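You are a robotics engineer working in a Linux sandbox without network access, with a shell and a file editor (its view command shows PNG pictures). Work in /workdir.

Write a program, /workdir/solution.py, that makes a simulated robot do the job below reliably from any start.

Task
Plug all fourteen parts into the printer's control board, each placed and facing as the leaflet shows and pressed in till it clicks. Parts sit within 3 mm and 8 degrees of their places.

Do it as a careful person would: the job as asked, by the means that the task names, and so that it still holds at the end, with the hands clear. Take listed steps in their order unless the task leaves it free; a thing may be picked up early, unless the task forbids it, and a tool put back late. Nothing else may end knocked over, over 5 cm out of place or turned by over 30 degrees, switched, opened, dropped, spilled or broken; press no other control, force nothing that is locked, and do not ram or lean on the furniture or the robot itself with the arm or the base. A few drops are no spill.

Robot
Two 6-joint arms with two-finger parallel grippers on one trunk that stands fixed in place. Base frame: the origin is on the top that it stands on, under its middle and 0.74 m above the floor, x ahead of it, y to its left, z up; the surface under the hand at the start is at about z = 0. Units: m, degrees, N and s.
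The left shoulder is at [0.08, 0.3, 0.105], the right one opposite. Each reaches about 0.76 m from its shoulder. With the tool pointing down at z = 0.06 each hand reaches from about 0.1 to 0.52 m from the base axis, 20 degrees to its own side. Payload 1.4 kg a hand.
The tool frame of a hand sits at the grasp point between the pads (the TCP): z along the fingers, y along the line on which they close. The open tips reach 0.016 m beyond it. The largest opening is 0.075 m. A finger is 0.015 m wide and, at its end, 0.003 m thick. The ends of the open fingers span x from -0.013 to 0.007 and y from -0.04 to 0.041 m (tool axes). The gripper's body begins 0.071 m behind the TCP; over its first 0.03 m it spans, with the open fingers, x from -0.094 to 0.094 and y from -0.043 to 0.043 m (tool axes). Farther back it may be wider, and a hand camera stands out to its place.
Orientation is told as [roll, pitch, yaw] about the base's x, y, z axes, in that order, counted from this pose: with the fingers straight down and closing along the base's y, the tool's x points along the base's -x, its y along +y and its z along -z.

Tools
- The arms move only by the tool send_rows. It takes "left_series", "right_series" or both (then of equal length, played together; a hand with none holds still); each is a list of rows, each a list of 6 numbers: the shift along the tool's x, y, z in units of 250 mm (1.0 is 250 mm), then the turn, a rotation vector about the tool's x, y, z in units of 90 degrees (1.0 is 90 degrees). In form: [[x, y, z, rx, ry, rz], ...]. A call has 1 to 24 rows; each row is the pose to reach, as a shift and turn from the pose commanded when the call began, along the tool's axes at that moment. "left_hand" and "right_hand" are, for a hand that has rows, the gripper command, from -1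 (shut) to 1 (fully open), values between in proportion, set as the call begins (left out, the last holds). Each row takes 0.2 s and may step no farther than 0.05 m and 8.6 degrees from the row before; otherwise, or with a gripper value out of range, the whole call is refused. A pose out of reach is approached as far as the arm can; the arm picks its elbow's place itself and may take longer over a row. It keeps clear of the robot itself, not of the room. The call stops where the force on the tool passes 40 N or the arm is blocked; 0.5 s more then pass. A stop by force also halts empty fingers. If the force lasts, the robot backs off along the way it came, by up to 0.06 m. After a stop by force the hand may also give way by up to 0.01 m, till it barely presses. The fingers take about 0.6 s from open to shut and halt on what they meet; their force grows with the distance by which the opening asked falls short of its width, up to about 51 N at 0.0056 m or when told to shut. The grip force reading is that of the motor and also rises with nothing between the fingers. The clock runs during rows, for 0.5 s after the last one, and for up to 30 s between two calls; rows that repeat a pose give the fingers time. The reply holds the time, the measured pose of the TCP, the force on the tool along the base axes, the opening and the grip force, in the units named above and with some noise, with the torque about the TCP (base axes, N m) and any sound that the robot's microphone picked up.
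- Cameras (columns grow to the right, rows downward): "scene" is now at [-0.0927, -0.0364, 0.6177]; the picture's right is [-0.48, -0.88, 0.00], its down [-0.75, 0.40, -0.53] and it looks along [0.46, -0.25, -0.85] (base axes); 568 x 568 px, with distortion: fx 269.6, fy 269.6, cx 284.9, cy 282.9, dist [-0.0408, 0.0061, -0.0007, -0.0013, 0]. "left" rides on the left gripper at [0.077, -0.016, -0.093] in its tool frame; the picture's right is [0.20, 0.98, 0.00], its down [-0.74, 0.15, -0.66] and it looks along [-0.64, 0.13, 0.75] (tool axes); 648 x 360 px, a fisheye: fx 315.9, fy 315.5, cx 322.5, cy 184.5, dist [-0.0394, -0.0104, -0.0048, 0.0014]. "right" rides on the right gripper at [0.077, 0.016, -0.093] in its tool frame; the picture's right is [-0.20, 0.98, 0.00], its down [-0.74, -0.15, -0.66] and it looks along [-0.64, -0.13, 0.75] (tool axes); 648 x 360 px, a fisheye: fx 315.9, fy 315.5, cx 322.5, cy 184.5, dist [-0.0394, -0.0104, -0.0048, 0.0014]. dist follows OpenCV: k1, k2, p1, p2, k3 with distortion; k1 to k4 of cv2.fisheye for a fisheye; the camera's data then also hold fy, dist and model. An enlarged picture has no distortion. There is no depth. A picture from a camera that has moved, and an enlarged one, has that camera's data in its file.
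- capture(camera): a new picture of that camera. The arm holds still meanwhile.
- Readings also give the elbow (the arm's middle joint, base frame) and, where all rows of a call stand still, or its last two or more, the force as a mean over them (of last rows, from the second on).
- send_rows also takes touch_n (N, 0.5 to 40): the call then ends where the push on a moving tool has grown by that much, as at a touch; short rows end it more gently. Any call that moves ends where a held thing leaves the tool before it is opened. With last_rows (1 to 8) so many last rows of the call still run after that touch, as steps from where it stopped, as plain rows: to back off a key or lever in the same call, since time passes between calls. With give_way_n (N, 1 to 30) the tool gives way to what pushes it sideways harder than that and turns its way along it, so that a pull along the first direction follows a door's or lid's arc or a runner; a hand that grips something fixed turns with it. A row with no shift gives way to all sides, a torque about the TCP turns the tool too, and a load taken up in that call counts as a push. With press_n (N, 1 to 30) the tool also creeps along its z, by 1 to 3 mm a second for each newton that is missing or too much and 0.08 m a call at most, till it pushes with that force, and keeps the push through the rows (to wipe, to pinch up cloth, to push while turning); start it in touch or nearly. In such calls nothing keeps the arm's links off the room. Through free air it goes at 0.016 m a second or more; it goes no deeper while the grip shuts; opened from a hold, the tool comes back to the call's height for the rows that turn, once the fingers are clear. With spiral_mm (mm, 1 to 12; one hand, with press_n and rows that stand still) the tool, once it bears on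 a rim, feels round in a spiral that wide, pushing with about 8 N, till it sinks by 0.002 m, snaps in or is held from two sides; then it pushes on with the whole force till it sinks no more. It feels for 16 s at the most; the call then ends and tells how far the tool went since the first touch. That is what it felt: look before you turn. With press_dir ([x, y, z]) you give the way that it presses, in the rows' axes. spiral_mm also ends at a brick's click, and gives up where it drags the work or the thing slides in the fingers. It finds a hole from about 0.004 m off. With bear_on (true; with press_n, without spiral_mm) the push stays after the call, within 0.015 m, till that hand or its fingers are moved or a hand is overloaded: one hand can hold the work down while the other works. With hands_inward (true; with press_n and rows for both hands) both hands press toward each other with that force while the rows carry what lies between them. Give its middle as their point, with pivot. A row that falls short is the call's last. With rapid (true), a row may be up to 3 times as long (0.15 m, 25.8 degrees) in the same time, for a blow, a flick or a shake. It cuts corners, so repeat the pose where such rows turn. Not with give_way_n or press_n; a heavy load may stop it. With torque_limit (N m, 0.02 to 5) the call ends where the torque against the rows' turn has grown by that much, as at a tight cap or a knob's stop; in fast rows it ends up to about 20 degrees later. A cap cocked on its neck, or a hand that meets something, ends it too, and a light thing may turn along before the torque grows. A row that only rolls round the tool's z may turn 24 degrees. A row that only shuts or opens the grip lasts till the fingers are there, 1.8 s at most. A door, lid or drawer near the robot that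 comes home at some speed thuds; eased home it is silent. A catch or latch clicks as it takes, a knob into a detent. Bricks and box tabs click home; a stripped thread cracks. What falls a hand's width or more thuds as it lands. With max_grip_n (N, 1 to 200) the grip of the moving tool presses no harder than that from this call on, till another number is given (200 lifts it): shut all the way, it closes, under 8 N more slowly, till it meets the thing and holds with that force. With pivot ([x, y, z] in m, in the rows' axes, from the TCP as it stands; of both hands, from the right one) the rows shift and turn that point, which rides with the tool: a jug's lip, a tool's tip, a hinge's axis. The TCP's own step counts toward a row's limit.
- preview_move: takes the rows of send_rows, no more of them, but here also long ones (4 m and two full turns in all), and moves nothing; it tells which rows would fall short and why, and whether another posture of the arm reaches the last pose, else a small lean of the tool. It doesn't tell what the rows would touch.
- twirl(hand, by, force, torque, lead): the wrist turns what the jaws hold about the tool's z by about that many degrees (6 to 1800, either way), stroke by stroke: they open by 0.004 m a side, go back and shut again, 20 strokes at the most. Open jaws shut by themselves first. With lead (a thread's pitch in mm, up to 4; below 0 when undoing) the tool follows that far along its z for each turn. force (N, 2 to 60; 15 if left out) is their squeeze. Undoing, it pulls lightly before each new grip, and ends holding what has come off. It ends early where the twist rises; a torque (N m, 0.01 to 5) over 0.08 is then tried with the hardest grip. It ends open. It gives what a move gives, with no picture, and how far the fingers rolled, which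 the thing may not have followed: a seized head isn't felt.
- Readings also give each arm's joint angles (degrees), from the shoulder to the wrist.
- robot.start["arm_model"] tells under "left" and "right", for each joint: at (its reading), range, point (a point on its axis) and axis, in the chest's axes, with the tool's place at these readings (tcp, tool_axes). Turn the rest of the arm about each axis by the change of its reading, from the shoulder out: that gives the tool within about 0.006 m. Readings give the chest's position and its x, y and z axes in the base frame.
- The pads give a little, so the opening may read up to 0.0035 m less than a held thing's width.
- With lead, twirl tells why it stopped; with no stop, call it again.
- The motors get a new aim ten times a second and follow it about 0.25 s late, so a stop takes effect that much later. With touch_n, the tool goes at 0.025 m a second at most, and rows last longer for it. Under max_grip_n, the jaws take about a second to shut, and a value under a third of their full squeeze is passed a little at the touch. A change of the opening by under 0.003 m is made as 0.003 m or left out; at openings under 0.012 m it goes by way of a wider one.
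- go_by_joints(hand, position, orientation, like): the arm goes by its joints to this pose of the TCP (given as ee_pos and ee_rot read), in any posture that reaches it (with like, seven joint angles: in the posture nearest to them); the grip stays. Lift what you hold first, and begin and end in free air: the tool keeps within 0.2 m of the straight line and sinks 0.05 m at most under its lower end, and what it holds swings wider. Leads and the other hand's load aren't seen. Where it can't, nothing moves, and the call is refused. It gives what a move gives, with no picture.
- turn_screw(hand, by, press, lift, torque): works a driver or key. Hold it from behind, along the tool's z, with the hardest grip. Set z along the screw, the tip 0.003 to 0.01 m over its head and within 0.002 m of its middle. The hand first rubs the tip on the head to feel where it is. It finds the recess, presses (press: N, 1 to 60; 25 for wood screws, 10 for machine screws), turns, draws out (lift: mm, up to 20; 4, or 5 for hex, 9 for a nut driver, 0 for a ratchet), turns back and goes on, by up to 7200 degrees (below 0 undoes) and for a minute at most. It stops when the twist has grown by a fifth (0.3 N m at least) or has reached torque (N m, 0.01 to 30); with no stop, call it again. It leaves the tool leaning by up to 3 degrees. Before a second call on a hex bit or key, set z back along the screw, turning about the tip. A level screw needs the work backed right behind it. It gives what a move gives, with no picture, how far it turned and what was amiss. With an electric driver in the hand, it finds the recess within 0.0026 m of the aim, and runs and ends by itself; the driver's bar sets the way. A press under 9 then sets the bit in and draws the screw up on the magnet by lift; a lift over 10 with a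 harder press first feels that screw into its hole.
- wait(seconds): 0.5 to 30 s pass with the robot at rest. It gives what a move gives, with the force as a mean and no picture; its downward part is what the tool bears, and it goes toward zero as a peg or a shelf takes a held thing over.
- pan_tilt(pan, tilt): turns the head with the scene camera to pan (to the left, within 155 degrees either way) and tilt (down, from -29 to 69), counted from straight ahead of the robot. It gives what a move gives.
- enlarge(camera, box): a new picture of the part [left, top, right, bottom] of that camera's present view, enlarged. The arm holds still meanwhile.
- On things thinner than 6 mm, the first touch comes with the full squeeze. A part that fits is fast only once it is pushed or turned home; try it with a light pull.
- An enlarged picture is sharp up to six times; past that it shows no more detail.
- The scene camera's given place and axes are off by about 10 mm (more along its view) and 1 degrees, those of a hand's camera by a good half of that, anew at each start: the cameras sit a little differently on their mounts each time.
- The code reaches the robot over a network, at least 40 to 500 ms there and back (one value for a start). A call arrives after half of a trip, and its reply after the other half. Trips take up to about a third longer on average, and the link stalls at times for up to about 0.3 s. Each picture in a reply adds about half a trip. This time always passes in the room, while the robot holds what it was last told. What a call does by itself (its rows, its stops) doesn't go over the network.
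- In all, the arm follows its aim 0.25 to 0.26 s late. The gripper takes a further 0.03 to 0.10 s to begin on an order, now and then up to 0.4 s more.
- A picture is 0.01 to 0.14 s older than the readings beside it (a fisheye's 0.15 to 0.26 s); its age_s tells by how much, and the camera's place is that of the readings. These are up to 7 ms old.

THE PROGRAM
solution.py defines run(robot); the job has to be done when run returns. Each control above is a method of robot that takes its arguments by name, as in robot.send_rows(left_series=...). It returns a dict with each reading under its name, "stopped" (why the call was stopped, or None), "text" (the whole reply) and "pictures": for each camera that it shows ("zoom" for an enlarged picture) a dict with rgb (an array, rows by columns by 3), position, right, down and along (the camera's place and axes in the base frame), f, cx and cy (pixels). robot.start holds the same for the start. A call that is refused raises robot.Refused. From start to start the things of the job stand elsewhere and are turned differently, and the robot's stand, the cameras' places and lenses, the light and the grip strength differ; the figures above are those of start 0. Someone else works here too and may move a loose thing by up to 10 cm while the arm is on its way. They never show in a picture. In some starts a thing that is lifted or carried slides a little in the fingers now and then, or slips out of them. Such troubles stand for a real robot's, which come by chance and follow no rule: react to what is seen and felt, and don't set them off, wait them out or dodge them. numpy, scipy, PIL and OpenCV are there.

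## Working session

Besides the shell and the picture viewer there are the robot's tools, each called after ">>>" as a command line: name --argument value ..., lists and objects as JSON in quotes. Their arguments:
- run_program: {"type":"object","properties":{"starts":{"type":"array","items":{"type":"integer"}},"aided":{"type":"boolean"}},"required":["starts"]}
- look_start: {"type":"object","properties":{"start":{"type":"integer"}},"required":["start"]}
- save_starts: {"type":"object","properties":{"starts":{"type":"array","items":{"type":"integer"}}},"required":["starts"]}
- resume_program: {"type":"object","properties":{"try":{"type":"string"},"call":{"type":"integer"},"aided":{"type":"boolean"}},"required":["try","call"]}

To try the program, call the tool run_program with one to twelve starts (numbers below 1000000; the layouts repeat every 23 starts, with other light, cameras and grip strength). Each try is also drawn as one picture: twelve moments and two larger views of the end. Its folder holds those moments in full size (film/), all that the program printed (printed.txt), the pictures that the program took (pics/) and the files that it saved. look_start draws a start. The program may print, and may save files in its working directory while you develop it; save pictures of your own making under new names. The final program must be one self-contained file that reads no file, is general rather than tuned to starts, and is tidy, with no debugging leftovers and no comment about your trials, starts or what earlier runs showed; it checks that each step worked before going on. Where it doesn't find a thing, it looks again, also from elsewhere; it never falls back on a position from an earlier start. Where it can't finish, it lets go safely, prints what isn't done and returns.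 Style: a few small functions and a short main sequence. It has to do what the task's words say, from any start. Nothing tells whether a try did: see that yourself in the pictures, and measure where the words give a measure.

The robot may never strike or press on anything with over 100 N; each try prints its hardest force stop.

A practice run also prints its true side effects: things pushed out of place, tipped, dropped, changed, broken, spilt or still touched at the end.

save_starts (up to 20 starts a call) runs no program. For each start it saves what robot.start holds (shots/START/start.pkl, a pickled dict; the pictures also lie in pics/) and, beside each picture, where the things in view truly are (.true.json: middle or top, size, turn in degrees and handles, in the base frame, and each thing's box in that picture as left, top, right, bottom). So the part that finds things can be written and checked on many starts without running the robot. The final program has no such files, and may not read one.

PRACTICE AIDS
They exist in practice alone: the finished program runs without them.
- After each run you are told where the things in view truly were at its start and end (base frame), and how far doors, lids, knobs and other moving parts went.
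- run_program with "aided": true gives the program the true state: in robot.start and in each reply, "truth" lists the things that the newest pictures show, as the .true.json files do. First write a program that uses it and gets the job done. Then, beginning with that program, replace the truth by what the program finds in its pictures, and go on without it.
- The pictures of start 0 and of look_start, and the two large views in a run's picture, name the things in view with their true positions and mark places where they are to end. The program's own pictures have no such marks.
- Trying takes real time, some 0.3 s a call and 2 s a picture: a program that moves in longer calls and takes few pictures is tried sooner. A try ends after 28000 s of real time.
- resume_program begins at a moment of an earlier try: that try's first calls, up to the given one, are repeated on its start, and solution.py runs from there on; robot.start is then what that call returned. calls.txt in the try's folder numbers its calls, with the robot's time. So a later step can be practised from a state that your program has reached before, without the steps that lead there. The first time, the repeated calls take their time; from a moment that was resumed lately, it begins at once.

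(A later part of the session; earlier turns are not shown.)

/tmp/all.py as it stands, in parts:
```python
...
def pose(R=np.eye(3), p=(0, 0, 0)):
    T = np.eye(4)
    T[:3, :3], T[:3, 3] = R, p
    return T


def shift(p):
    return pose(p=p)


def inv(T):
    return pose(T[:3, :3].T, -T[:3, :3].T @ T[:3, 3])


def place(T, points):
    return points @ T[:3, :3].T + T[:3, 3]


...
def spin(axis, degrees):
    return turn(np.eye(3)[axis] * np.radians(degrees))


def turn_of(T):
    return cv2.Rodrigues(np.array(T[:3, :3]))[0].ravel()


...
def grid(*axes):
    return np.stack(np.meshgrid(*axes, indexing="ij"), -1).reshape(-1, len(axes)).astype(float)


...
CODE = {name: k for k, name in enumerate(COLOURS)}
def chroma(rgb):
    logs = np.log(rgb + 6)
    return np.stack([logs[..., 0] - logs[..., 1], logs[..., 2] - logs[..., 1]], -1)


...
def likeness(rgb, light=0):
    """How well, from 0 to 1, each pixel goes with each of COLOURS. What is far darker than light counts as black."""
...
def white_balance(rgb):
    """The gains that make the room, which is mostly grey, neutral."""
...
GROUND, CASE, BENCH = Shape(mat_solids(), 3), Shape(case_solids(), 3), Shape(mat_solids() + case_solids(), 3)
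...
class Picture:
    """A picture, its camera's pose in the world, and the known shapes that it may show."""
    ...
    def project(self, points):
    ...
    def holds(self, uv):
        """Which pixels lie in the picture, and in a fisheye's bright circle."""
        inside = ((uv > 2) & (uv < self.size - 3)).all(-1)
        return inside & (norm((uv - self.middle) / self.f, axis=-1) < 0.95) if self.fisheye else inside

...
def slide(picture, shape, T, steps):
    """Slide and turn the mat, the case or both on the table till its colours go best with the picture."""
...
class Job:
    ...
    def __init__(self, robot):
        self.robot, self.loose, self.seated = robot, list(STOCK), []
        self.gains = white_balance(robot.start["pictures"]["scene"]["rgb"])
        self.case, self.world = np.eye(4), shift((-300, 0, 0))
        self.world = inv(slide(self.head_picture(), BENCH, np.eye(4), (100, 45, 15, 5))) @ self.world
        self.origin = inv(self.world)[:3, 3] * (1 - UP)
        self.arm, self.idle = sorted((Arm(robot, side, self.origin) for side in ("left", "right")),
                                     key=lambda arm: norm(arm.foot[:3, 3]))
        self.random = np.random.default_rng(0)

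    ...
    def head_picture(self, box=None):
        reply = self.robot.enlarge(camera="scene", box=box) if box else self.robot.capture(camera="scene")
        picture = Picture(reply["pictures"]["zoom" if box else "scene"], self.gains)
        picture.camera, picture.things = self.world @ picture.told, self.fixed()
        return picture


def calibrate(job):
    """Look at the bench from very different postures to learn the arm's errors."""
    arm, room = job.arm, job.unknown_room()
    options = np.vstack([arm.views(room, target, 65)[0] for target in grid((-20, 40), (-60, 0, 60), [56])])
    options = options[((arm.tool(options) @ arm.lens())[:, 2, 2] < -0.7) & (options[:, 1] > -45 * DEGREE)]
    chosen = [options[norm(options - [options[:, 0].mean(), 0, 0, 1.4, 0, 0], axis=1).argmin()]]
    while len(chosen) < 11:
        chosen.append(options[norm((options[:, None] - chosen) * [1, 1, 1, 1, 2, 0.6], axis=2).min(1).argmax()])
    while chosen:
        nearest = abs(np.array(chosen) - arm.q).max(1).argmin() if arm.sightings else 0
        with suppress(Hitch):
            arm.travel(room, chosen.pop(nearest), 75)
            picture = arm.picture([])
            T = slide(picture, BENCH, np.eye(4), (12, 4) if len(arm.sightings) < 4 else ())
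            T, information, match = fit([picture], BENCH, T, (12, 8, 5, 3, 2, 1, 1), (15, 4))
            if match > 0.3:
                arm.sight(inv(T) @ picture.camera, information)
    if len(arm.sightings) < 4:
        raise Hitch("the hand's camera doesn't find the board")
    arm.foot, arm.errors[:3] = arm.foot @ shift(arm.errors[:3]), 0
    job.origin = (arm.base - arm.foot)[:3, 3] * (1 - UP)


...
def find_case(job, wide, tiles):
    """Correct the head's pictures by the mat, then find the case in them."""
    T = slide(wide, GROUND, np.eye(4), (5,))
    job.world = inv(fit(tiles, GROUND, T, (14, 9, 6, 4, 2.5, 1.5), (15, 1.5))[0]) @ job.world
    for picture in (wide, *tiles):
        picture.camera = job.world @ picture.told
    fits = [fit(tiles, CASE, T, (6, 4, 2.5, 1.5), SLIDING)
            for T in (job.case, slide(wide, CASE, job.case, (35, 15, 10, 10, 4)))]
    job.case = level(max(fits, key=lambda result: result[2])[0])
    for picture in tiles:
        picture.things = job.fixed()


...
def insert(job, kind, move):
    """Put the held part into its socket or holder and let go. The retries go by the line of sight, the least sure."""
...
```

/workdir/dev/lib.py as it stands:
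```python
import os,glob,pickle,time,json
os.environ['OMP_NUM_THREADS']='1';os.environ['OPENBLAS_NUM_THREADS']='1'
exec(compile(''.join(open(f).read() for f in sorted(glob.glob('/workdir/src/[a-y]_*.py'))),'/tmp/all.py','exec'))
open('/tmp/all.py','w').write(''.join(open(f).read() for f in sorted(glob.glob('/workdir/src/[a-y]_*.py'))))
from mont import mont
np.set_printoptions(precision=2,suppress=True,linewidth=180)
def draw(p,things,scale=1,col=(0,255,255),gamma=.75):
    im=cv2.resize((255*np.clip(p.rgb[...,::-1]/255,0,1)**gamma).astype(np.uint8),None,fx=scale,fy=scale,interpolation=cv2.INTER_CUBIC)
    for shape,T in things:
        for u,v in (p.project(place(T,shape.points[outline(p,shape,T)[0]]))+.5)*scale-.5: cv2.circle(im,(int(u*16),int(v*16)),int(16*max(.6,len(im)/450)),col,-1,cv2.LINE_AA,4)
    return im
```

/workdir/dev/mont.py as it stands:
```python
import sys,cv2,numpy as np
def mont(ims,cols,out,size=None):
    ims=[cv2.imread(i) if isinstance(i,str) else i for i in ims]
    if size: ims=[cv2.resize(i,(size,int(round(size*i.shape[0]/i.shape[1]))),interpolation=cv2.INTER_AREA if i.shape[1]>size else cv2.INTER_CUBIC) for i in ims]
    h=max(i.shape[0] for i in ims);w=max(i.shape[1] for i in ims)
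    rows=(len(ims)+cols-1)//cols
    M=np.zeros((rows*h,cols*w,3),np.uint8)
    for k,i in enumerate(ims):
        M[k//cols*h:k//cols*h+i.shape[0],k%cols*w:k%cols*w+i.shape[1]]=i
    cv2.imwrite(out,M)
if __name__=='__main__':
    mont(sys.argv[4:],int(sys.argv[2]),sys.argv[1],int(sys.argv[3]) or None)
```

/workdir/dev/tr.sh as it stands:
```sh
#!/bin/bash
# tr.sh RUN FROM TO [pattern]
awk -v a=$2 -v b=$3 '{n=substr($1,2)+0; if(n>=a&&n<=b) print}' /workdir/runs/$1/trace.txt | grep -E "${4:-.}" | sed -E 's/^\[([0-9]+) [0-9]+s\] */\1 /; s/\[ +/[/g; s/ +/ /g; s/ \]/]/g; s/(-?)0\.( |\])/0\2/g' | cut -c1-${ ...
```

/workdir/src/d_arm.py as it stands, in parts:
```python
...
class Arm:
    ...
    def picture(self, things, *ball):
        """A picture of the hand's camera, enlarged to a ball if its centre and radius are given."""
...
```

```bash
cd /workdir
cat runs/032_start19/trace.txt | cut -c1-200 | head; ls runs/032_start19/pics | head -40; cat src/b_vision.py
```

```text
[46 106s] HITCH the hand's camera doesn't find the board
000_left.json
000_left.png
000_right.json
000_right.png
000_scene.json
000_scene.png
001_scene.json
001_scene.png
005_left.json
005_left.png
010_left.json
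010_left.png
017_left.json
017_left.png
024_left.json
024_left.png
029_left.json
029_left.png
034_left.json
034_left.png
039_left.json
039_left.png
047_left.json
047_left.png
051_left.json
051_left.png
056_left.json
056_left.png
061_left.json
061_left.png


# ---------------------------------------------------------------- pictures

class Picture:
    """A picture, its camera's pose in the world, and the known shapes that it may show."""

    def __init__(self, data, gains):
        self.rgb = cv2.GaussianBlur(data["rgb"].astype(np.float32), (0, 0), 0.7) * gains
        self.size, self.light = np.array(self.rgb.shape[1::-1]), np.median(self.rgb[::4, ::4].max(-1))
        self.f = np.array([data["f"], data.get("fy", data["f"])])
        self.middle = np.array([data["cx"], data["cy"]])
        self.dist, self.fisheye = data.get("dist"), data.get("model") == "fisheye"
        u, _, vt = np.linalg.svd(np.array([data["right"], data["down"], data["along"]]).T)
        self.told = pose(u @ vt, np.array(data["position"]) * 1000)
        self.camera, self.things = self.told, []

    def project(self, points):
        X = place(inv(self.camera), points)
        xy, k = X[..., :2], self.dist
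        if self.fisheye:
            t = np.arctan2(norm(xy, axis=-1, keepdims=True), X[..., 2:])
            xy = unit(xy) * t * np.polyval([*k[3::-1], 1], np.minimum(t * t, 1.7))
        else:
            xy = xy / np.maximum(X[..., 2:], 1e-3)
            if k is not None:
                r2 = np.minimum((xy * xy).sum(-1, keepdims=True), 4)
                xy = xy * (1 + r2 * (k[0] + r2 * k[1]) + 2 * (xy @ [k[3], k[2]])[..., None]) + r2 * [k[3], k[2]]
        return xy * self.f + self.middle

    def holds(self, uv):
        """Which pixels lie in the picture, and in a fisheye's bright circle."""
        inside = ((uv > 2) & (uv < self.size - 3)).all(-1)
        return inside & (norm((uv - self.middle) / self.f, axis=-1) < 0.95) if self.fisheye else inside

    def read(self, uv):
        flat = uv.reshape(-1, uv.shape[-2], 2).astype(np.float32)
        rgb = cv2.remap(self.rgb, flat, None, cv2.INTER_LINEAR, borderMode=cv2.BORDER_REPLICATE)
        return rgb.reshape(uv.shape[:-1] + (3,))

    def behind(self, points, but=None):
        """The known colour along the ray through each point, and the distance of what can hide a part."""
        eye = self.camera[:3, 3]
        rays, colour = unit(points - eye), np.full(len(points), CODE["grey"])
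        depth, cover = np.full((2, len(points)), np.inf)
        for shape, T in self.things:
            if shape is not but:
                c, far, _ = shape.cast(place(inv(T), eye), rays @ T[:3, :3])
                colour, depth = np.where(far < depth, c, colour), np.minimum(far, depth)
                cover = np.where(np.isin(c, (CODE["mat"], CODE["pcb"])), cover, np.minimum(far, cover))
        return colour, cover

    def box(self, centre, radius):
        """The square of the picture that holds a ball."""
        half = np.clip(radius * self.f[0] / norm(centre - self.camera[:3, 3]), 50, self.size.min() / 2)
        middle = np.clip(self.project(centre), half, self.size - half)
        return [round(v) for v in (*middle - half, *middle + half)]


def outline(picture, shape, T):
    """The shape's edge points that show, with the way across each edge and the colours to both sides."""
    eye = place(inv(T), picture.camera[:3, 3])
    k = np.nonzero(picture.holds(picture.project(place(T, shape.points))))[0]
    ray = shape.points[k] - eye
    across, far = unit(np.cross(shape.along[k], ray)), norm(ray, axis=1)
    (ca, da, na), (cb, db, nb) = (shape.cast(eye, unit(ray + s * across)) for s in (0.15, -0.15))
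    ok = (abs(np.minimum(da, db) - far) < 0.9) & ((ca != cb) | ((na * nb).sum(1) < 0.8))
    k, across, far, ca, cb = k[ok], across[ok], far[ok], ca[ok], cb[ok]
    for s in (-0.4, 0.4):
        ok = picture.behind(place(T, shape.points[k] + s * across), None if shape in KINDS else shape)[1] > far - 0.5
        k, across, far, ca, cb = k[ok], across[ok], far[ok], ca[ok], cb[ok]
    return k, across, ca, cb


def edge_terms(picture, shape, T, edges, reach):
    """Look up to reach mm across each edge for it: the normal equations of the pose, and the share found."""
    k, across, ca, cb = edges
    pins = (ca == CODE["gold"]) | (cb == CODE["gold"])
    pixel = norm(place(T, shape.centre) - picture.camera[:3, 3]) / picture.f[0]
    use = (ca != cb) & ~pins if reach > 0.7 or pixel > 0.4 else np.ones(len(k), bool)
    if use.sum() < 5:
        return np.zeros((6, 6)), np.zeros(6), 0
    P, across, along, ca, cb = shape.points[k[use]], across[use], shape.along[k[use]], ca[use], cb[use]
    uv = picture.project(place(T, P))
    G = np.stack([picture.project(place(T, P + e)) - uv for e in np.eye(3) / 100], -1) * 100
    t = unit((G @ along[..., None])[..., 0])
    n = t[:, ::-1] * [1, -1]
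    scale = ((G @ across[..., None])[..., 0] * n).sum(1)
    n, scale = n * np.sign(scale)[:, None], abs(scale) + 1e-6
    span = np.maximum(reach * scale, 1.8)[:, None]
    step = np.maximum(span / 10, 0.7)
    at = np.arange(-13, 14) * step
    line = sum(picture.read((uv + t * step * s)[:, None] + n[:, None] * at[..., None]) for s in (-1, 0, 1)) / 3
    jump = norm(line[:, 3:-1] - line[:, 1:-3], axis=2) / (line[:, 3:-1] + line[:, 1:-3] + 40).mean(2)
    like, rows, at = likeness(line, picture.light * (shape is FAN)), np.arange(len(P)), at[:, 3:-3]
    a, b = like[rows, :, ca], like[rows, :, cb]
    a, b = np.where((ca == CODE["air"])[:, None], np.maximum(a, 1 - b), a), np.where(
        (cb == CODE["air"])[:, None], np.maximum(b, 1 - a), b)
    fits = (np.maximum(a[:, 5:-1], a[:, 6:]) + 0.03) * (np.maximum(b[:, 1:-5], b[:, :-6]) + 0.03)
    peaks = (jump[:, 1:-1] >= jump[:, 2:]) & (jump[:, 1:-1] > jump[:, :-2]) & (abs(at) <= span + 0.1)
    score = np.sqrt(jump[:, 1:-1]) * peaks * fits * np.exp(-1.4 * (at / span) ** 2)
    j = score.argmax(1)
    g0, g1, g2 = jump[rows, j], jump[rows, j + 1], jump[rows, j + 2]
    found = np.minimum(g1 / 0.15, 1) * np.minimum(fits[rows, j] * 2, 1) * (score[rows, j] > 0)
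    miss = (at[rows, j] + step[:, 0] * np.clip((g0 - g2) / np.minimum(g0 - 2 * g1 + g2, -1e-6), -1, 1) / 2) / scale
    found /= 1 + (miss / np.maximum(0.5 / scale, 0.3 * reach)) ** 2
    J = np.einsum("ij,ijk->ik", n, G) / scale[:, None]
    J = np.hstack([J, np.cross(P - shape.centre, J)])
    w = found / np.maximum(0.4 + reach / 2, 1.5 / scale) ** 2
    return J.T @ (J * w[:, None]), J.T @ (w * miss), found.mean()


def fit(pictures, shape, T, reaches, doubt=(4, 30)):
    """Fit a pose to the edges; doubt is that of T, in mm and degrees. Returns pose, information and match."""
    start, prior = T, np.diag((np.repeat(doubt, 6 // len(doubt)) * UNITS) ** -2.0)
    for reach in reaches:
        edges = [outline(p, shape, T) for p in pictures]
        for _ in range(3):
            A, b, match = map(sum, zip(*[edge_terms(p, shape, T, e, reach) for p, e in zip(pictures, edges)]))
            pull = prior @ offset(inv(T) @ start, shape.centre)
            T = T @ nudge(1.2 * np.linalg.solve(A + 2 * prior, b + pull), shape.centre)
    return T, A, match / len(pictures)


def evidence(picture, kind, centre, n, cell):
    """On a grid that faces the camera: how much more each pixel goes with the part than with what lies behind."""
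    axes = facing(centre - picture.camera[:3, 3])
    side = (np.arange(n) - (n - 1) / 2) * cell
    points = centre + grid(side, side)[:, ::-1] @ axes[:, :2].T
    uv = picture.project(points)
    like = likeness(picture.read(uv.reshape(n, n, 2)), picture.light * (kind is FAN)).reshape(n * n, -1)
    colour, cover = picture.behind(points)
    other = np.maximum(like[np.arange(n * n), colour], 0.3 * like[:, -1])
    odds = np.log(like[:, kind.colours] + 0.03) - np.log(other[:, None] + 0.06)
    return axes, points, odds * picture.holds(uv)[:, None], cover


def rate(pictures, kind, T):
    """The evidence for the part at this pose and the area that shows of it, in mm2 a picture."""
    total, cell = np.zeros(2), kind.radius / 32
    for picture in pictures:
        _, points, odds, cover = evidence(picture, kind, place(T, kind.centre), 66, cell)
        eye = picture.camera[:3, 3]
        colour, far, _ = kind.cast(place(inv(T), eye), unit(points - eye) @ T[:3, :3])
        shows = (colour[:, None] == kind.colours) & (far < cover + 0.5)[:, None]
        total += (odds * shows).sum(), shows.sum()
    return total * cell ** 2 / len(pictures)


CELLS = 24


@cache
def templates(kind):
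    """The part's colours as seen from all round."""
    k = np.arange(300) + 0.5
    spiral = zip(k * np.pi * (3 - 5 ** 0.5), np.arccos(1 - k / 150))
    views = np.array([facing(turn(a * UP) @ (np.sin(b), 0, np.cos(b))) for a, b in spiral])
    side = (np.arange(2 * CELLS) - CELLS + 0.5) * kind.radius / CELLS
    rays = unit(grid([200], side, side)[:, ::-1])
    masks = [kind.cast(kind.centre - 200 * view[:, 2], rays @ view.T)[0][:, None] == kind.colours for view in views]
    return views, np.reshape(masks, (300, CELLS, 2, CELLS, 2, -1)).mean((2, 4), np.float32).reshape(300, -1)


def guesses(picture, kind, centre, within, count):
    """The poses near a point whose templates go best with the picture."""
    views, masks = templates(kind)
    cell = 2 * kind.radius / CELLS
    slack = int(np.ceil(within / cell))
    n = CELLS + 2 * slack
    wide = int(n * 1.42) + 2
    axes, _, odds, cover = evidence(picture, kind, centre, 2 * wide, cell / 2)
    odds *= (cover > norm(centre - picture.camera[:3, 3]) - 5)[:, None]
    odds = odds.reshape(wide, 2, wide, 2, -1).mean((1, 3), np.float32)
    cells = grid(range(n), range(n))[:, ::-1].reshape(n, n, 2) - (n - 1) / 2
    scores = []
    for roll in range(0, 360, 10):
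        uv = (cells @ spin(2, roll)[:2, :2].T + (wide - 1) / 2).astype(np.float32)
        windows = np.lib.stride_tricks.sliding_window_view(cv2.remap(odds, uv, None, 1), (CELLS, CELLS), (0, 1))
        scores.append(windows.transpose(0, 1, 3, 4, 2).reshape(-1, masks.shape[1]) @ masks.T)
    scores, poses = np.array(scores), []
    for k in np.argsort(-scores.max(1).ravel())[:1500]:
        roll, view = divmod(k, len(views))
        rolled = axes @ spin(2, 10 * roll)
        R = rolled @ views[view].T
        if all(angle(R, T @ y) > 30 for T in poses for y in kind.turns):
            down, right = divmod(scores[roll, :, view].argmax(), 2 * slack + 1)
            poses.append(pose(R, centre + rolled[:, :2] @ [right - slack, down - slack] * cell - R @ kind.centre))
            if len(poses) == count:
                break
    return poses


def best_poses(pictures, kind, poses):
    """Fit each pose; the results as (evidence, area, pose), the best first."""
    rough = [fit(pictures, kind, T, (2.5, 1.5))[0] for T in poses]
    rough.sort(key=lambda T: -rate(pictures, kind, T)[0])
    fine = [fit(pictures, kind, T, (1.2, 0.6, 0.4))[0] for T in rough[:4]]
    return sorted([(*rate(pictures, kind, T), T) for T in fine], key=lambda result: -result[0])


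def rate_flips(picture, kind, T):
    """The evidence for the part at about this pose, and turned in the ways that leave its outline much the same."""
    T = fit([picture], kind, T, (1.2, 0.6, 0.4))[0]
    odds = []
    for flipped in T @ kind.flips:
        edges = outline(picture, kind, flipped)
        match = edge_terms(picture, kind, flipped, edges, 0.6)[2]
        odds.append(rate([picture], kind, flipped)[0] + 2 * (match - 0.2) * len(edges[0]))
    return np.array(odds)


def slide(picture, shape, T, steps):
    """Slide and turn the mat, the case or both on the table till its colours go best with the picture."""
    low, high = shape.centre - shape.size / 2 - 25, shape.centre + shape.size / 2 + 25
    points = grid(*[np.arange(a, b, shape.radius / 26) for a, b in zip(low[:2], high)], [MAT])
    points[(abs(points[:, :2]) < (76, 108)).all(1), 2] = PCB
    colour = shape.cast(3000 * UP, unit(points - 3000 * UP))[0]
    mat, board = np.where(colour == CODE["mat"], 1, -1) * (shape is not CASE), np.where(colour == CODE["pcb"], 2, -1)
    like = cv2.GaussianBlur(likeness(picture.rgb)[..., [CODE["mat"], CODE["pcb"]]], (0, 0), 2)

    def score(T):
        uv = picture.project(place(T, points))
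        ok = picture.holds(uv)
        seen = like[uv[ok, 1].astype(int), uv[ok, 0].astype(int)]
        return seen[:, 0] @ mat[ok] + seen[:, 1] @ board[ok]

    for step in steps:
        moves = grid(*[np.arange(-3, 4)] * 2, np.arange(-2, 3)) * step
        T = max((T @ pose(spin(2, a / max(5, step / 2)), (x, y, 0)) for x, y, a in moves), key=score)
    return T


def spot(picture, kind, points):
    """The parts of a kind that show near these points, 2 mm apart on a level: their (evidence, area, pose)."""
    uv = picture.project(points)
    like = likeness(picture.read(uv), picture.light * (kind is FAN))
    marked = (like[..., kind.mark] > np.maximum(0.5, like[..., CODE["air"]])) & picture.holds(uv)
    if marked.any():
        marked[marked] = picture.behind(points[marked])[0] != kind.mark
    width, found = int(kind.radius * 0.6) | 1, []
    amount = cv2.GaussianBlur(marked.astype(np.float32), (0, 0), width / 3)
    while amount.max() > (0.5 if kind is FAN else 0.15) and len(found) < 9:
        centre = points[np.unravel_index(amount.argmax(), amount.shape)]
        amount[norm(points - centre, axis=-1) < kind.radius * 1.2] = 0
        found.append(best_poses([picture], kind, guesses(picture, kind, centre, 9, 2))[0])
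    return found


def crossing(pictures, points):
    """The point nearest to the rays from each picture's camera through its point."""
    rays = [unit(point - picture.camera[:3, 3]) for picture, point in zip(pictures, points)]
    across = [np.eye(3) * 1.005 - np.outer(ray, ray) for ray in rays]
    return np.linalg.solve(sum(across), sum(A @ point for A, point in zip(across, points)))
```

View /workdir/runs/032_start19/pics/001_scene.png

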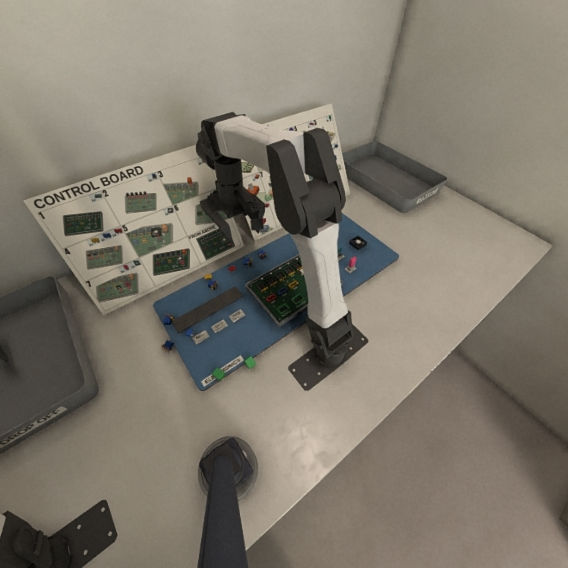

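```bash
cd /workdir; cat runs/032_start19/pics/001_scene.json | tr -d '\n ' | cut -c1-600; echo; ls shots | tr '\n' ' '; ls runs/032_start19; ls runs/*/pics/001_scene.png | wc -l
```

```text
{"position":[-0.093,-0.0508,0.6262],"right":[-0.6041,-0.7969,0.0],"down":[-0.6304,0.4779,-0.6118],"along":[0.4875,-0.3696,-0.791],"f":278.8,"cx":284.9,"cy":282.9,"fy":278.8,"dist":[-0.0408,0.0061,-0.0007,-0.0013,0],"model":"radial","age_s":0.084}

0 1 10 11 12 13 14 15 16 17 18 19 2 3 4 5 6 7 8 9 calls.txt
film
film.png
log.pkl
pics
printed.txt
solution.py
trace.txt
58
```

```bash
cd /workdir/dev; cat > /tmp/p.py <<'EOF'
import sys; sys.path.insert(0,'/workdir/dev')
from lib import *
from PIL import Image
def load(f):
    d=json.load(open(f[:-4]+'.json')); d['rgb']=np.array(Image.open(f).convert('RGB')); return d
seen=set()
for f in sorted(glob.glob('/workdir/runs/03*/pics/001_scene.png'))+sorted(glob.glob('/workdir/shots/*/pics/*scene.png')):
    if '/runs/' in f and '032_' not in f: continue
    d=load(f); d0=load(f.replace('001_scene','000_scene')); g=white_balance(d0['rgb']); p=Picture(d,g); W=shift((-300,0,0)); p.camera=W@p.told
    T=slide(p,BENCH,np.eye(4),(100,45,15,5)); o=inv(inv(T)@W)
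    # colour of the mat at the fitted place
    pts=place(T,grid(range(-80,160,10),range(-300,300,10),[8])); uv=p.project(pts); ok=p.holds(uv); rgb=p.rgb[uv[ok,1].astype(int),uv[ok,0].astype(int)]
    L=likeness(p.rgb); ab=chroma(rgb); m=ab[(ab[:,1]>0.1)&(ab[:,0]<-0.1)]
    print(f.split('/')[3], g.round(2), o[:2,3].round(), round(np.degrees(turn_of(o)[2]),1), 'mat px',int((L[...,CODE['mat']]>.5).sum()), np.median(m,0) if len(m) else None)
EOF
python3 /tmp/p.py
```

```text
032_start1 [1.   1.   1.05] [ 242. -358.] 0.0 mat px 9383 [-0.3   0.25]
032_start13 [0.94 1.   1.11] [ 268. -358.] -2.0 mat px 9045 [-0.28  0.25]
032_start15 [0.93 1.   1.13] [ 273. -363.] -1.0 mat px 10290 [-0.29  0.24]
032_start17 [0.93 1.   1.13] [ 300. -285.] 0.0 mat px 9403 [-0.29  0.25]
032_start18 [1.01 1.   1.05] [ 258. -352.] 1.0 mat px 8357 [-0.3   0.26]
032_start19 [0.94 1.   1.11] [289.  96.] -6.0 mat px 10781 [-0.29  0.24]
032_start3 [1.06 1.   0.99] [ 263. -153.] 0.0 mat px 11633 [-0.31  0.26]
032_start6 [1.02 1.   1.04] [ 243. -352.] 0.0 mat px 11511 [-0.3   0.25]
0 [0.98 1.   1.08] [ 248. -362.] -1.0 mat px 10140 [-0.3   0.26]
1 [1.   1.   1.05] [ 242. -358.] 0.0 mat px 9382 [-0.3   0.25]
10 [1.01 1.   1.  ] [ 307. -185.] 0.0 mat px 13348 [-0.3   0.25]
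11 [0.96 1.   1.12] [ 300. -305.] 0.0 mat px 10910 [-0.3   0.25]
12 [1.01 1.   1.01] [ 265. -318.] -1.0 mat px 13284 [-0.31  0.25]
13 [0.94 1.   1.11] [ 268. -358.] -2.0 mat px 9054 [-0.28  0.25]
14 [0.97 1.   1.09] [ 248. -357.] -1.0 mat px 7026 [-0.3   0.26]
15 [0.93 1.   1.13] [ 273. -363.] -1.0 mat px 10291 [-0.29  0.24]
16 [0.97 1.   1.05] [ 315. -201.] 0.0 mat px 8449 [-0.28  0.23]
17 [0.93 1.   1.13] [ 299. -285.] 0.0 mat px 9406 [-0.29  0.25]
18 [1.01 1.   1.05] [ 258. -347.] 1.0 mat px 8345 [-0.3   0.25]
19 [0.94 1.   1.11] [289.  96.] -6.0 mat px 10793 [-0.29  0.24]
2 [0.91 1.   1.13] [ 314. -316.] 0.0 mat px 8122 [-0.28  0.24]
3 [1.06 1.   0.99] [ 263. -153.] 0.0 mat px 11647 [-0.31  0.26]
4 [0.93 1.   1.1 ] [ 295. -300.] 0.0 mat px 6453 [-0.29  0.26]
5 [0.96 1.   1.09] [ 255. -341.] 0.0 mat px 9368 [-0.3   0.26]
6 [1.02 1.   1.04] [ 243. -352.] 0.0 mat px 11500 [-0.3   0.25]
7 [0.92 1.   1.09] [ 253. -358.] -1.0 mat px 12209 [-0.29  0.26]
8 [0.96 1.   1.13] [ 268. -338.] -1.0 mat px 13669 [-0.29  0.25]
9 [0.99 1.   1.1 ] [ 262. -373.] -2.0 mat px 7312 [-0.3   0.25]
```

```bash
cd /workdir; cat > /tmp/e.py <<'EOF'
import sys; sys.path.insert(0,'/workdir/dev'); from sub import *
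sub(B, """def slide(picture, shape, T, steps):
    \"\"\"Slide and turn the mat, the case or both on the table till its colours go best with the picture.\"\"\"
""", """def slide(picture, shape, steps, starts=(np.eye(4),)):
    \"\"\"Slide and turn the mat, the case or both on the table till its colours go best with the picture.\"\"\"
""")
sub(B, """    for step in steps:
        moves = grid(*[np.arange(-3, 4)] * 2, np.arange(-2, 3)) * step
        T = max((T @ pose(spin(2, a / max(5, step / 2)), (x, y, 0)) for x, y, a in moves), key=score)
    return T
""", """    def climb(T):
        for step in steps:
            moves = grid(*[np.arange(-3, 4)] * 2, np.arange(-2, 3)) * step
            T = max((T @ pose(spin(2, a / max(5, step / 2)), (x, y, 0)) for x, y, a in moves), key=score)
        return T

    return max(map(climb, starts), key=score)
""")
sub(F, """        self.world = inv(slide(self.head_picture(), BENCH, np.eye(4), (100, 45, 15, 5))) @ self.world
""", """        along_table = [shift((0, y, 0)) for y in range(-450, 451, 150)]
        self.world = inv(slide(self.head_picture(), BENCH, (30, 15, 5), along_table)) @ self.world
""")
sub(F, "slide(picture, BENCH, np.eye(4), (12, 4) if", "slide(picture, BENCH, (12, 4) if")
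sub(F, "slide(wide, GROUND, np.eye(4), (5,))", "slide(wide, GROUND, (5,))")
sub(F, "slide(wide, CASE, job.case, (35, 15, 10, 10, 4))", "slide(wide, CASE, (35, 15, 10, 10, 4), [job.case])")
EOF
python3 /tmp/e.py; cd dev; cat > /tmp/p.py <<'EOF'
import sys; sys.path.insert(0,'/workdir/dev')
from lib import *
from PIL import Image
def load(f):
    d=json.load(open(f[:-4]+'.json')); d['rgb']=np.array(Image.open(f).convert('RGB')); return d
out=[]
for f in sorted(glob.glob('/workdir/shots/*/pics/*scene.png')):
    d=load(f); g=white_balance(d['rgb']); p=Picture(d,g); W=shift((-300,0,0)); p.camera=W@p.told; t=time.time()
    T=slide(p,BENCH,(30,15,5),[shift((0,y,0)) for y in range(-450,451,150)]); o=inv(inv(T)@W)
    tr=[x for x in json.load(open(f[:-4]+'.true.json')) if 'case' in str(x.get('name',''))] if False else None
    out.append(f"{f.split('/')[3]}:{o[:2,3].round().astype(int).tolist()}{round(np.degrees(turn_of(o)[2]))}")
print(' '.join(out), time.time()-t)
EOF
python3 /tmp/p.py
```

```text
0:[245, -360]-2 1:[240, -355]-1 10:[310, -185]1 11:[300, -305]0 12:[265, -320]-1 13:[270, -355]-1 14:[250, -361]-1 15:[270, -365]-1 16:[314, -201]0 17:[300, -285]0 18:[259, -351]1 19:[260, -345]-1 2:[314, -316]0 3:[265, -150]-1 4:[298, -300]1 5:[254, -341]0 6:[245, -350]0 7:[255, -361]-1 8:[270, -340]0 9:[265, -375]-1 1.0071628093719482
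```

>>> save_starts --starts '[23,24,26,29,36,38,42,65,88,111,1019,2005]'

```text
shots/23: start.pkl, pics/000_scene.true.json, pics/000_right.true.json, pics/000_left.true.json
shots/24: start.pkl, pics/000_scene.true.json, pics/000_right.true.json, pics/000_left.true.json
shots/26: start.pkl, pics/000_scene.true.json, pics/000_right.true.json, pics/000_left.true.json
shots/29: start.pkl, pics/000_scene.true.json, pics/000_right.true.json, pics/000_left.true.json
shots/36: start.pkl, pics/000_scene.true.json, pics/000_right.true.json, pics/000_left.true.json
shots/38: start.pkl, pics/000_scene.true.json, pics/000_right.true.json, pics/000_left.true.json
shots/42: start.pkl, pics/000_scene.true.json, pics/000_right.true.json, pics/000_left.true.json
shots/65: start.pkl, pics/000_scene.true.json, pics/000_right.true.json, pics/000_left.true.json
shots/88: start.pkl, pics/000_scene.true.json, pics/000_right.true.json, pics/000_left.true.json
shots/111: start.pkl, pics/000_scene.true.json, pics/000_right.true.json, pics/000_left.true.json
shots/1019: start.pkl, pics/000_scene.true.json, pics/000_right.true.json, pics/000_left.true.json
shots/2005: start.pkl, pics/000_scene.true.json, pics/000_right.true.json, pics/000_left.true.json
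```

```bash
cd /workdir/dev; sed -i "s#glob.glob('/workdir/shots/\*/pics/\*scene.png'))#[f for f in glob.glob('/workdir/shots/*/pics/*scene.png') if int(f.split('/')[3])>22])#" /tmp/p.py; python3 /tmp/p.py; cd ..; grep -E "plan|HITCH|=====" runs/032_start18/trace.txt | sed -n '5,45p' | cut -c1-150
```

```text
1019:[256, -341]-1 111:[254, -341]0 2005:[313, -295]0 23:[245, -345]0 24:[275, -355]-1 26:[257, -156]0 29:[275, -360]0 36:[251, -351]-1 38:[245, -350]-1 42:[259, -351]0 65:[269, -370]-1 88:[265, -365]0 0.9965815544128418
[124 239s] plan 0s right PLUG x lean 0 0 pad [ 0. -3. 17.] width 14.8 open 28.8 to [42.6 75.9 23.5] q [-62.  20.  12.  61.   1.  -5.]
[153 308s] ===== stepper driver 2
[167 322s] plan 2s right LAY y lean 0 0 pad [-2. -0. 12.] width 20.4 open 34.4 to [-141.9  331.6    7.4] q [ 26.  34.  -7.  66.   1. -50.]
[200 374s] plan 2s right LAY y lean 0 0 pad [-2. -0. 12.] width 20.4 open 34.4 to [-141.9  331.6    7.4] q [76. 16. 23. 55.  2. -0.]
[232 418s] plan 3s right LAY y lean 25 20 pad [-0.5 -0.   8.4] width 20.4 open 34.4 to [-56.5 268.5  14.9] q [77. -7. 48. 27.  0.  1.]
[264 464s] plan 2s right LAY y lean 0 0 pad [-2. -0. 12.] width 20.4 open 34.4 to [-56.5 268.5  15.4] q [53. 11. 27. 56.  2.  8.]
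[296 510s] plan 3s right LAY y lean 25 20 pad [-0.5 -0.   8.4] width 20.4 open 34.4 to [-141.9 -211.6    6.9] q [ 57. -13.  50.  31.  -4.   9.]
[327 560s] plan 2s right LAY y lean 0 0 pad [-2. -0. 12.] width 20.4 open 34.4 to [-141.9 -231.6    7.4] q [-76.  12.  27.  54.   1.  -2.]
[352 606s] plan 1s right UP y lean 45 40 pad [ 0.  -0.   7.8] width 20.4 open 34.4 to [ -65.2 -220.2    8.6] q [-78. -22.  68.   2.   3.  -5.]
[377 657s] plan 0s right PLUG x lean 0 0 pad [ 0. -3. 17.] width 14.8 open 28.8 to [43.  45.6 23.5] q [-62.  19.  12.  61.   1.  -4.]
[405 719s] ===== stepper driver 3
[416 736s] plan 0s right PLUG y lean 0 0 pad [ 3.   1.1 21. ] width 13.7 open 27.7 to [43.1 15.7 23.5] q [34.  9. 26. 59.  2. 41.]
[446 805s] ===== stepper driver 4
[463 826s] plan 2s right LAY y lean 0 0 pad [-2. -0. 12.] width 20.4 open 34.4 to [-141.9  331.6    7.4] q [46. 30.  0. 63.  2.  3.]
[495 872s] plan 2s right LAY y lean 0 0 pad [-2. -0. 12.] width 20.4 open 34.4 to [-141.9  331.6    7.4] q [76. 16. 22. 55.  2.  0.]
[527 916s] plan 2s right LAY y lean 25 20 pad [-0.5 -0.   8.4] width 20.4 open 34.4 to [-56.5 268.5  14.9] q [77. -7. 47. 27.  0.  1.]
[559 962s] plan 2s right LAY y lean 0 0 pad [-2. -0.  9.] width 20.4 open 34.4 to [-56.5 268.5  15.4] q [54. 12. 26. 56.  2.  6.]
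[589 1007s] plan 2s right LAY y lean 25 20 pad [-0.5 -0.   8.4] width 20.4 open 34.4 to [-14.6 226.   14.9] q [ 57. -12.  50.  31.  -4.  10.]
[619 1053s] plan 2s right LAY y lean 0 0 pad [-2. -0.  9.] width 20.4 open 34.4 to [-14.6 226.   15.4] q [40. 10. 28. 56.  2.  8.]
[651 1099s] plan 2s right LAY y lean 25 20 pad [-0.5 -0.   8.4] width 20.4 open 34.4 to [-141.9 -211.6    6.9] q [ 44. -14.  51.  32.  -5.  12.]
[681 1148s] plan 2s right LAY y lean 0 0 pad [-2. -0. 12.] width 20.4 open 34.4 to [-141.9 -231.6    7.4] q [-76.  12.  26.  54.   1.  -3.]
[706 1194s] plan 1s right UP y lean 45 40 pad [ 0.  -0.   7.8] width 20.4 open 34.4 to [ -65.2 -220.2    8.6] q [-78. -22.  68.   2.   2.  -4.]
[731 1247s] plan 0s right PLUG x lean 0 0 pad [ 0. -3. 17.] width 14.8 open 28.8 to [ 42.8 -14.4  23.5] q [-62.  20.  11.  61.   1.  -5.]
[761 1318s] ===== stepper driver 5
[773 1335s] plan 1s right UP y lean 35 45 pad [ 1.7 -0.   9.5] width 20.4 open 34.4 to [-65.4 299.6   9.2] q [37. 33.  9. 70. 32. 53.]
[798 1390s] plan 1s right PLUG x lean 0 0 pad [ 0. -3. 17.] width 14.8 open 28.8 to [ 42.9 -44.1  23.5] q [51.  6. 30. 58.  2. 94.]
[827 1461s] ===== heater relay 6
[844 1474s] plan 3s right LAY y lean 5 5 pad [-2.   0.  15.3] width 23.2 open 37.2 to [-54.3 290.7  16. ] q [ -1.  23.  11.  58.   6. 101.]
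[881 1526s] plan 3s right LAY y lean 0 0 pad [-2.   0.  15.1] width 23.2 open 37.2 to [-54.3 290.7  16. ] q [56. 14. 23. 57.  2.  9.]
[916 1571s] plan 3s right LAY y lean 25 25 pad [-0.9  0.  14.7] width 23.2 open 37.2 to [-141.1  334.6    8. ] q [60. -9. 47. 31. -5. 12.]
[951 1617s] plan 3s right LAY y lean 5 5 pad [-2.   0.  15.3] width 23.2 open 37.2 to [-141.1  334.6    8. ] q [76. 21. 16. 61.  2. -1.]
[982 1661s] plan 2s right LAY y lean 20 20 pad [-0.9  0.  11.6] width 23.2 open 37.2 to [-10.4 243.9  16. ] q [76. -2. 42. 33.  1. -0.]
[1007 1708s] plan 1s right UP y lean 45 40 pad [ 0.   0.  15.1] width 23.2 open 37.2 to [-25.2 240.2   8.5] q [ 60. -21.  63.  16. -29.  34.]
[1032 1758s] plan 1s right PLUG x lean 0 0 pad [ 0.   3.  17.1] width 16.0 open 30.0 to [ 43.1 -81.   23.5] q [46. 11. 23. 59.  2. -2.]
[1062 1825s] ===== red fuse 7
[1073 1838s] plan 1s right UP x lean 38 40 pad [0.  3.5 8.7] width 19.0 open 33.0 to [-45.2 260.2   8. ] q [ 40. -11.  52.  23. -25.  33.]
[1098 1887s] plan 1s right PLUG y lean 0 0 pad [-3.   0.  16.4] width 5.4 open 19.4 to [-2.6 78.1 23.5] q [51. 12. 23. 59.  2.  4.]
[1129 1965s] ===== blue fuse 8
[1143 1982s] plan 2s right LAY x lean 0 0 pad [0.  3.  6.4] width 19.0 open 33.0 to [-58.3 273.3  10.8] q [ 34.  34.  -6.  65.   1. -52.]
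[1169 2030s] plan 0s right UP x lean 40 45 pad [ 0.   5.4 13.9] width 19.0 open 33.0 to [ 14.7 220.    9.9] q [ 84.  33.  13.  74. -28. -46.]
[1202 2110s] plan 0s right PLUG y lean 0 0 pad [-3.   0.  16.4] width 5.4 open 19.4 to [-1.3 42.2 23.5] q [ 43.  12.  22.  59.   2. -51.]
```

```bash
cd /workdir; W=190 dev/tr.sh 032_start18 167 352 "plan|not free|short|look" | cut -c1-190
```

```text
167 plan 2s right LAY y lean 0 0 pad [-2. 0 12.] width 20.4 open 34.4 to [-141.9 331.6 7.4] q [26. 34. -7. 66. 1. -50]
190 look stepper driver odds 881 per 1.9 at [-145.3 317.4 7.4] moved [-0.3 -2.6 0] up [1.0, -0.0, -0.0] turned 1 rested [0.1 -0.4 0.5] lead 1071 in 2
192 not free [69. 0 27. 62. 22. -82.] [89. -23. 74. 30 -37. -112.] : row 21, 22, 23 (row 21: arm meet robot's body; short by 0.008 m and 0.0 degrees; no clear posture reaches last pose from 
194 not free [69. 0 27. 62. 22. -82.] [78. -22. 68. 2. -1. 0] : row 22 (row 22: arm meet robot's body; short by 0.032 m and 0.0 degrees; another posture of arm reaches last pose)
196 not free [69. 0 27. 62. 22. -82.] [89. -24. 74. 30 -37. -112.] : row 21, 22, 23 (row 21: arm meet robot's body; short by 0.006 m and 0.0 degrees; no clear posture reaches last pose from 
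200 plan 2s right LAY y lean 0 0 pad [-2. 0 12.] width 20.4 open 34.4 to [-141.9 331.6 7.4] q [76. 16. 23. 55. 2. 0]
222 look stepper driver odds 901 per 2.0 at [-145. 316.9 7.5] moved [0 -3.1 0] up [1.0, 0.0, -0.0] turned 2 rested [0 0 0.1] lead 1004 in 2
224 not free [67. 20 7. 77. 21. -58.] [89. -23. 74. 30 -37. -112.] : row 21, 22, 23 (row 21: arm meet robot's body; short by 0.006 m and 1.0 degrees; no clear posture reaches last pose from 
226 not free [67. 20 7. 77. 21. -58.] [78. -22. 68. 2. -2. 1.] : row 22 (row 22: arm meet robot's body; short by 0.03 m and 0.0 degrees; another posture of arm reaches last pose)
228 not free [67. 20 7. 77. 21. -58.] [89. -24. 74. 30 -37. -112.] : row 21, 22, 23 (row 21: arm meet robot's body; short by 0.006 m and 1.0 degrees; no clear posture reaches last pose from 
232 plan 3s right LAY y lean 25 20 pad [-0.5 0 8.4] width 20.4 open 34.4 to [-56.5 268.5 14.9] q [77. -7. 48. 27. 0 1.]
254 look stepper driver odds 950 per 2.0 at [-64.6 259.3 15.4] moved [0.4 -0.7 -0.5] up [1.0, 0.0, -0.0] turned 5 rested [0.2 0.6 -1.] lead 937 in 2
256 not free [56. -3. 28. 64. 11. -66.] [89. -24. 74. 30 -37. -112.] : row 21, 22, 23 (row 21: arm meet robot's body; short by 0.005 m and 0.0 degrees; no clear posture reaches last pose fro
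258 not free [56. -3. 28. 64. 11. -66.] [60 -26. 64. 15. -9. 11.] : row 22, 23 (row 22: arm meet robot's body; short by 0.017 m and 0.0 degrees; no clear posture reaches last pose from here;
260 not free [56. -3. 28. 64. 11. -66.] [89. -24. 74. 30 -37. -112.] : row 21, 22, 23 (row 21: arm meet robot's body; short by 0.005 m and 0.0 degrees; no clear posture reaches last pose fro
264 plan 2s right LAY y lean 0 0 pad [-2. 0 12.] width 20.4 open 34.4 to [-56.5 268.5 15.4] q [53. 11. 27. 56. 2. 8.]
286 look stepper driver odds 1025 per 2.2 at [-65.5 258.4 15.5] moved [-0.5 -1.6 0] up [1.0, -0.0, -0.0] turned 1 rested [0.4 0 -0.6] lead 887 in 2
289 not free [54. -2. 27. 67. -8. 82.] [60 -26. 64. 16. -9. 10] : row 22, 23 (row 22: arm meet robot's body; short by 0.017 m and 0.0 degrees; no clear posture reaches last pose from here; i
293 not free [54. -2. 27. 67. -8. 82.] [-76. -30 70 7. 2. -4.] : row 22, 23 (row 22: arm meet robot's body; short by 0.034 m and 0.0 degrees; no clear posture reaches last pose from here; it
296 plan 3s right LAY y lean 25 20 pad [-0.5 0 8.4] width 20.4 open 34.4 to [-141.9 -211.6 6.9] q [57. -13. 50 31. -4. 9.]
319 look stepper driver odds 973 per 2.1 at [-145. -199.3 7.4] moved [0 0.8 -0.5] up [1.0, 0.0, -0.0] turned 5 rested [-0.2 0.1 0.4] lead 956 in 2
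322 not free [-75. -1. 28. 66. 11. -92.] [-76. -28. 70 5. 1. -3.] : row 22, 23 (row 22: arm meet robot's body; short by 0.037 m and 0.0 degrees; no clear posture reaches last pose from here;
327 plan 2s right LAY y lean 0 0 pad [-2. 0 12.] width 20.4 open 34.4 to [-141.9 -231.6 7.4] q [-76. 12. 27. 54. 1. -2.]
349 look stepper driver odds 947 per 2.1 at [-145.3 -217.7 7.5] moved [-0.3 2.3 0] up [1.0, 0.0, 0.0] turned 0 rested [0.2 0.3 0.5] lead 913 in 2
352 plan 1s right UP y lean 45 40 pad [0 0 7.8] width 20.4 open 34.4 to [-65.2 -220.2 8.6] q [-78. -22. 68. 2. 3. -5.]
```

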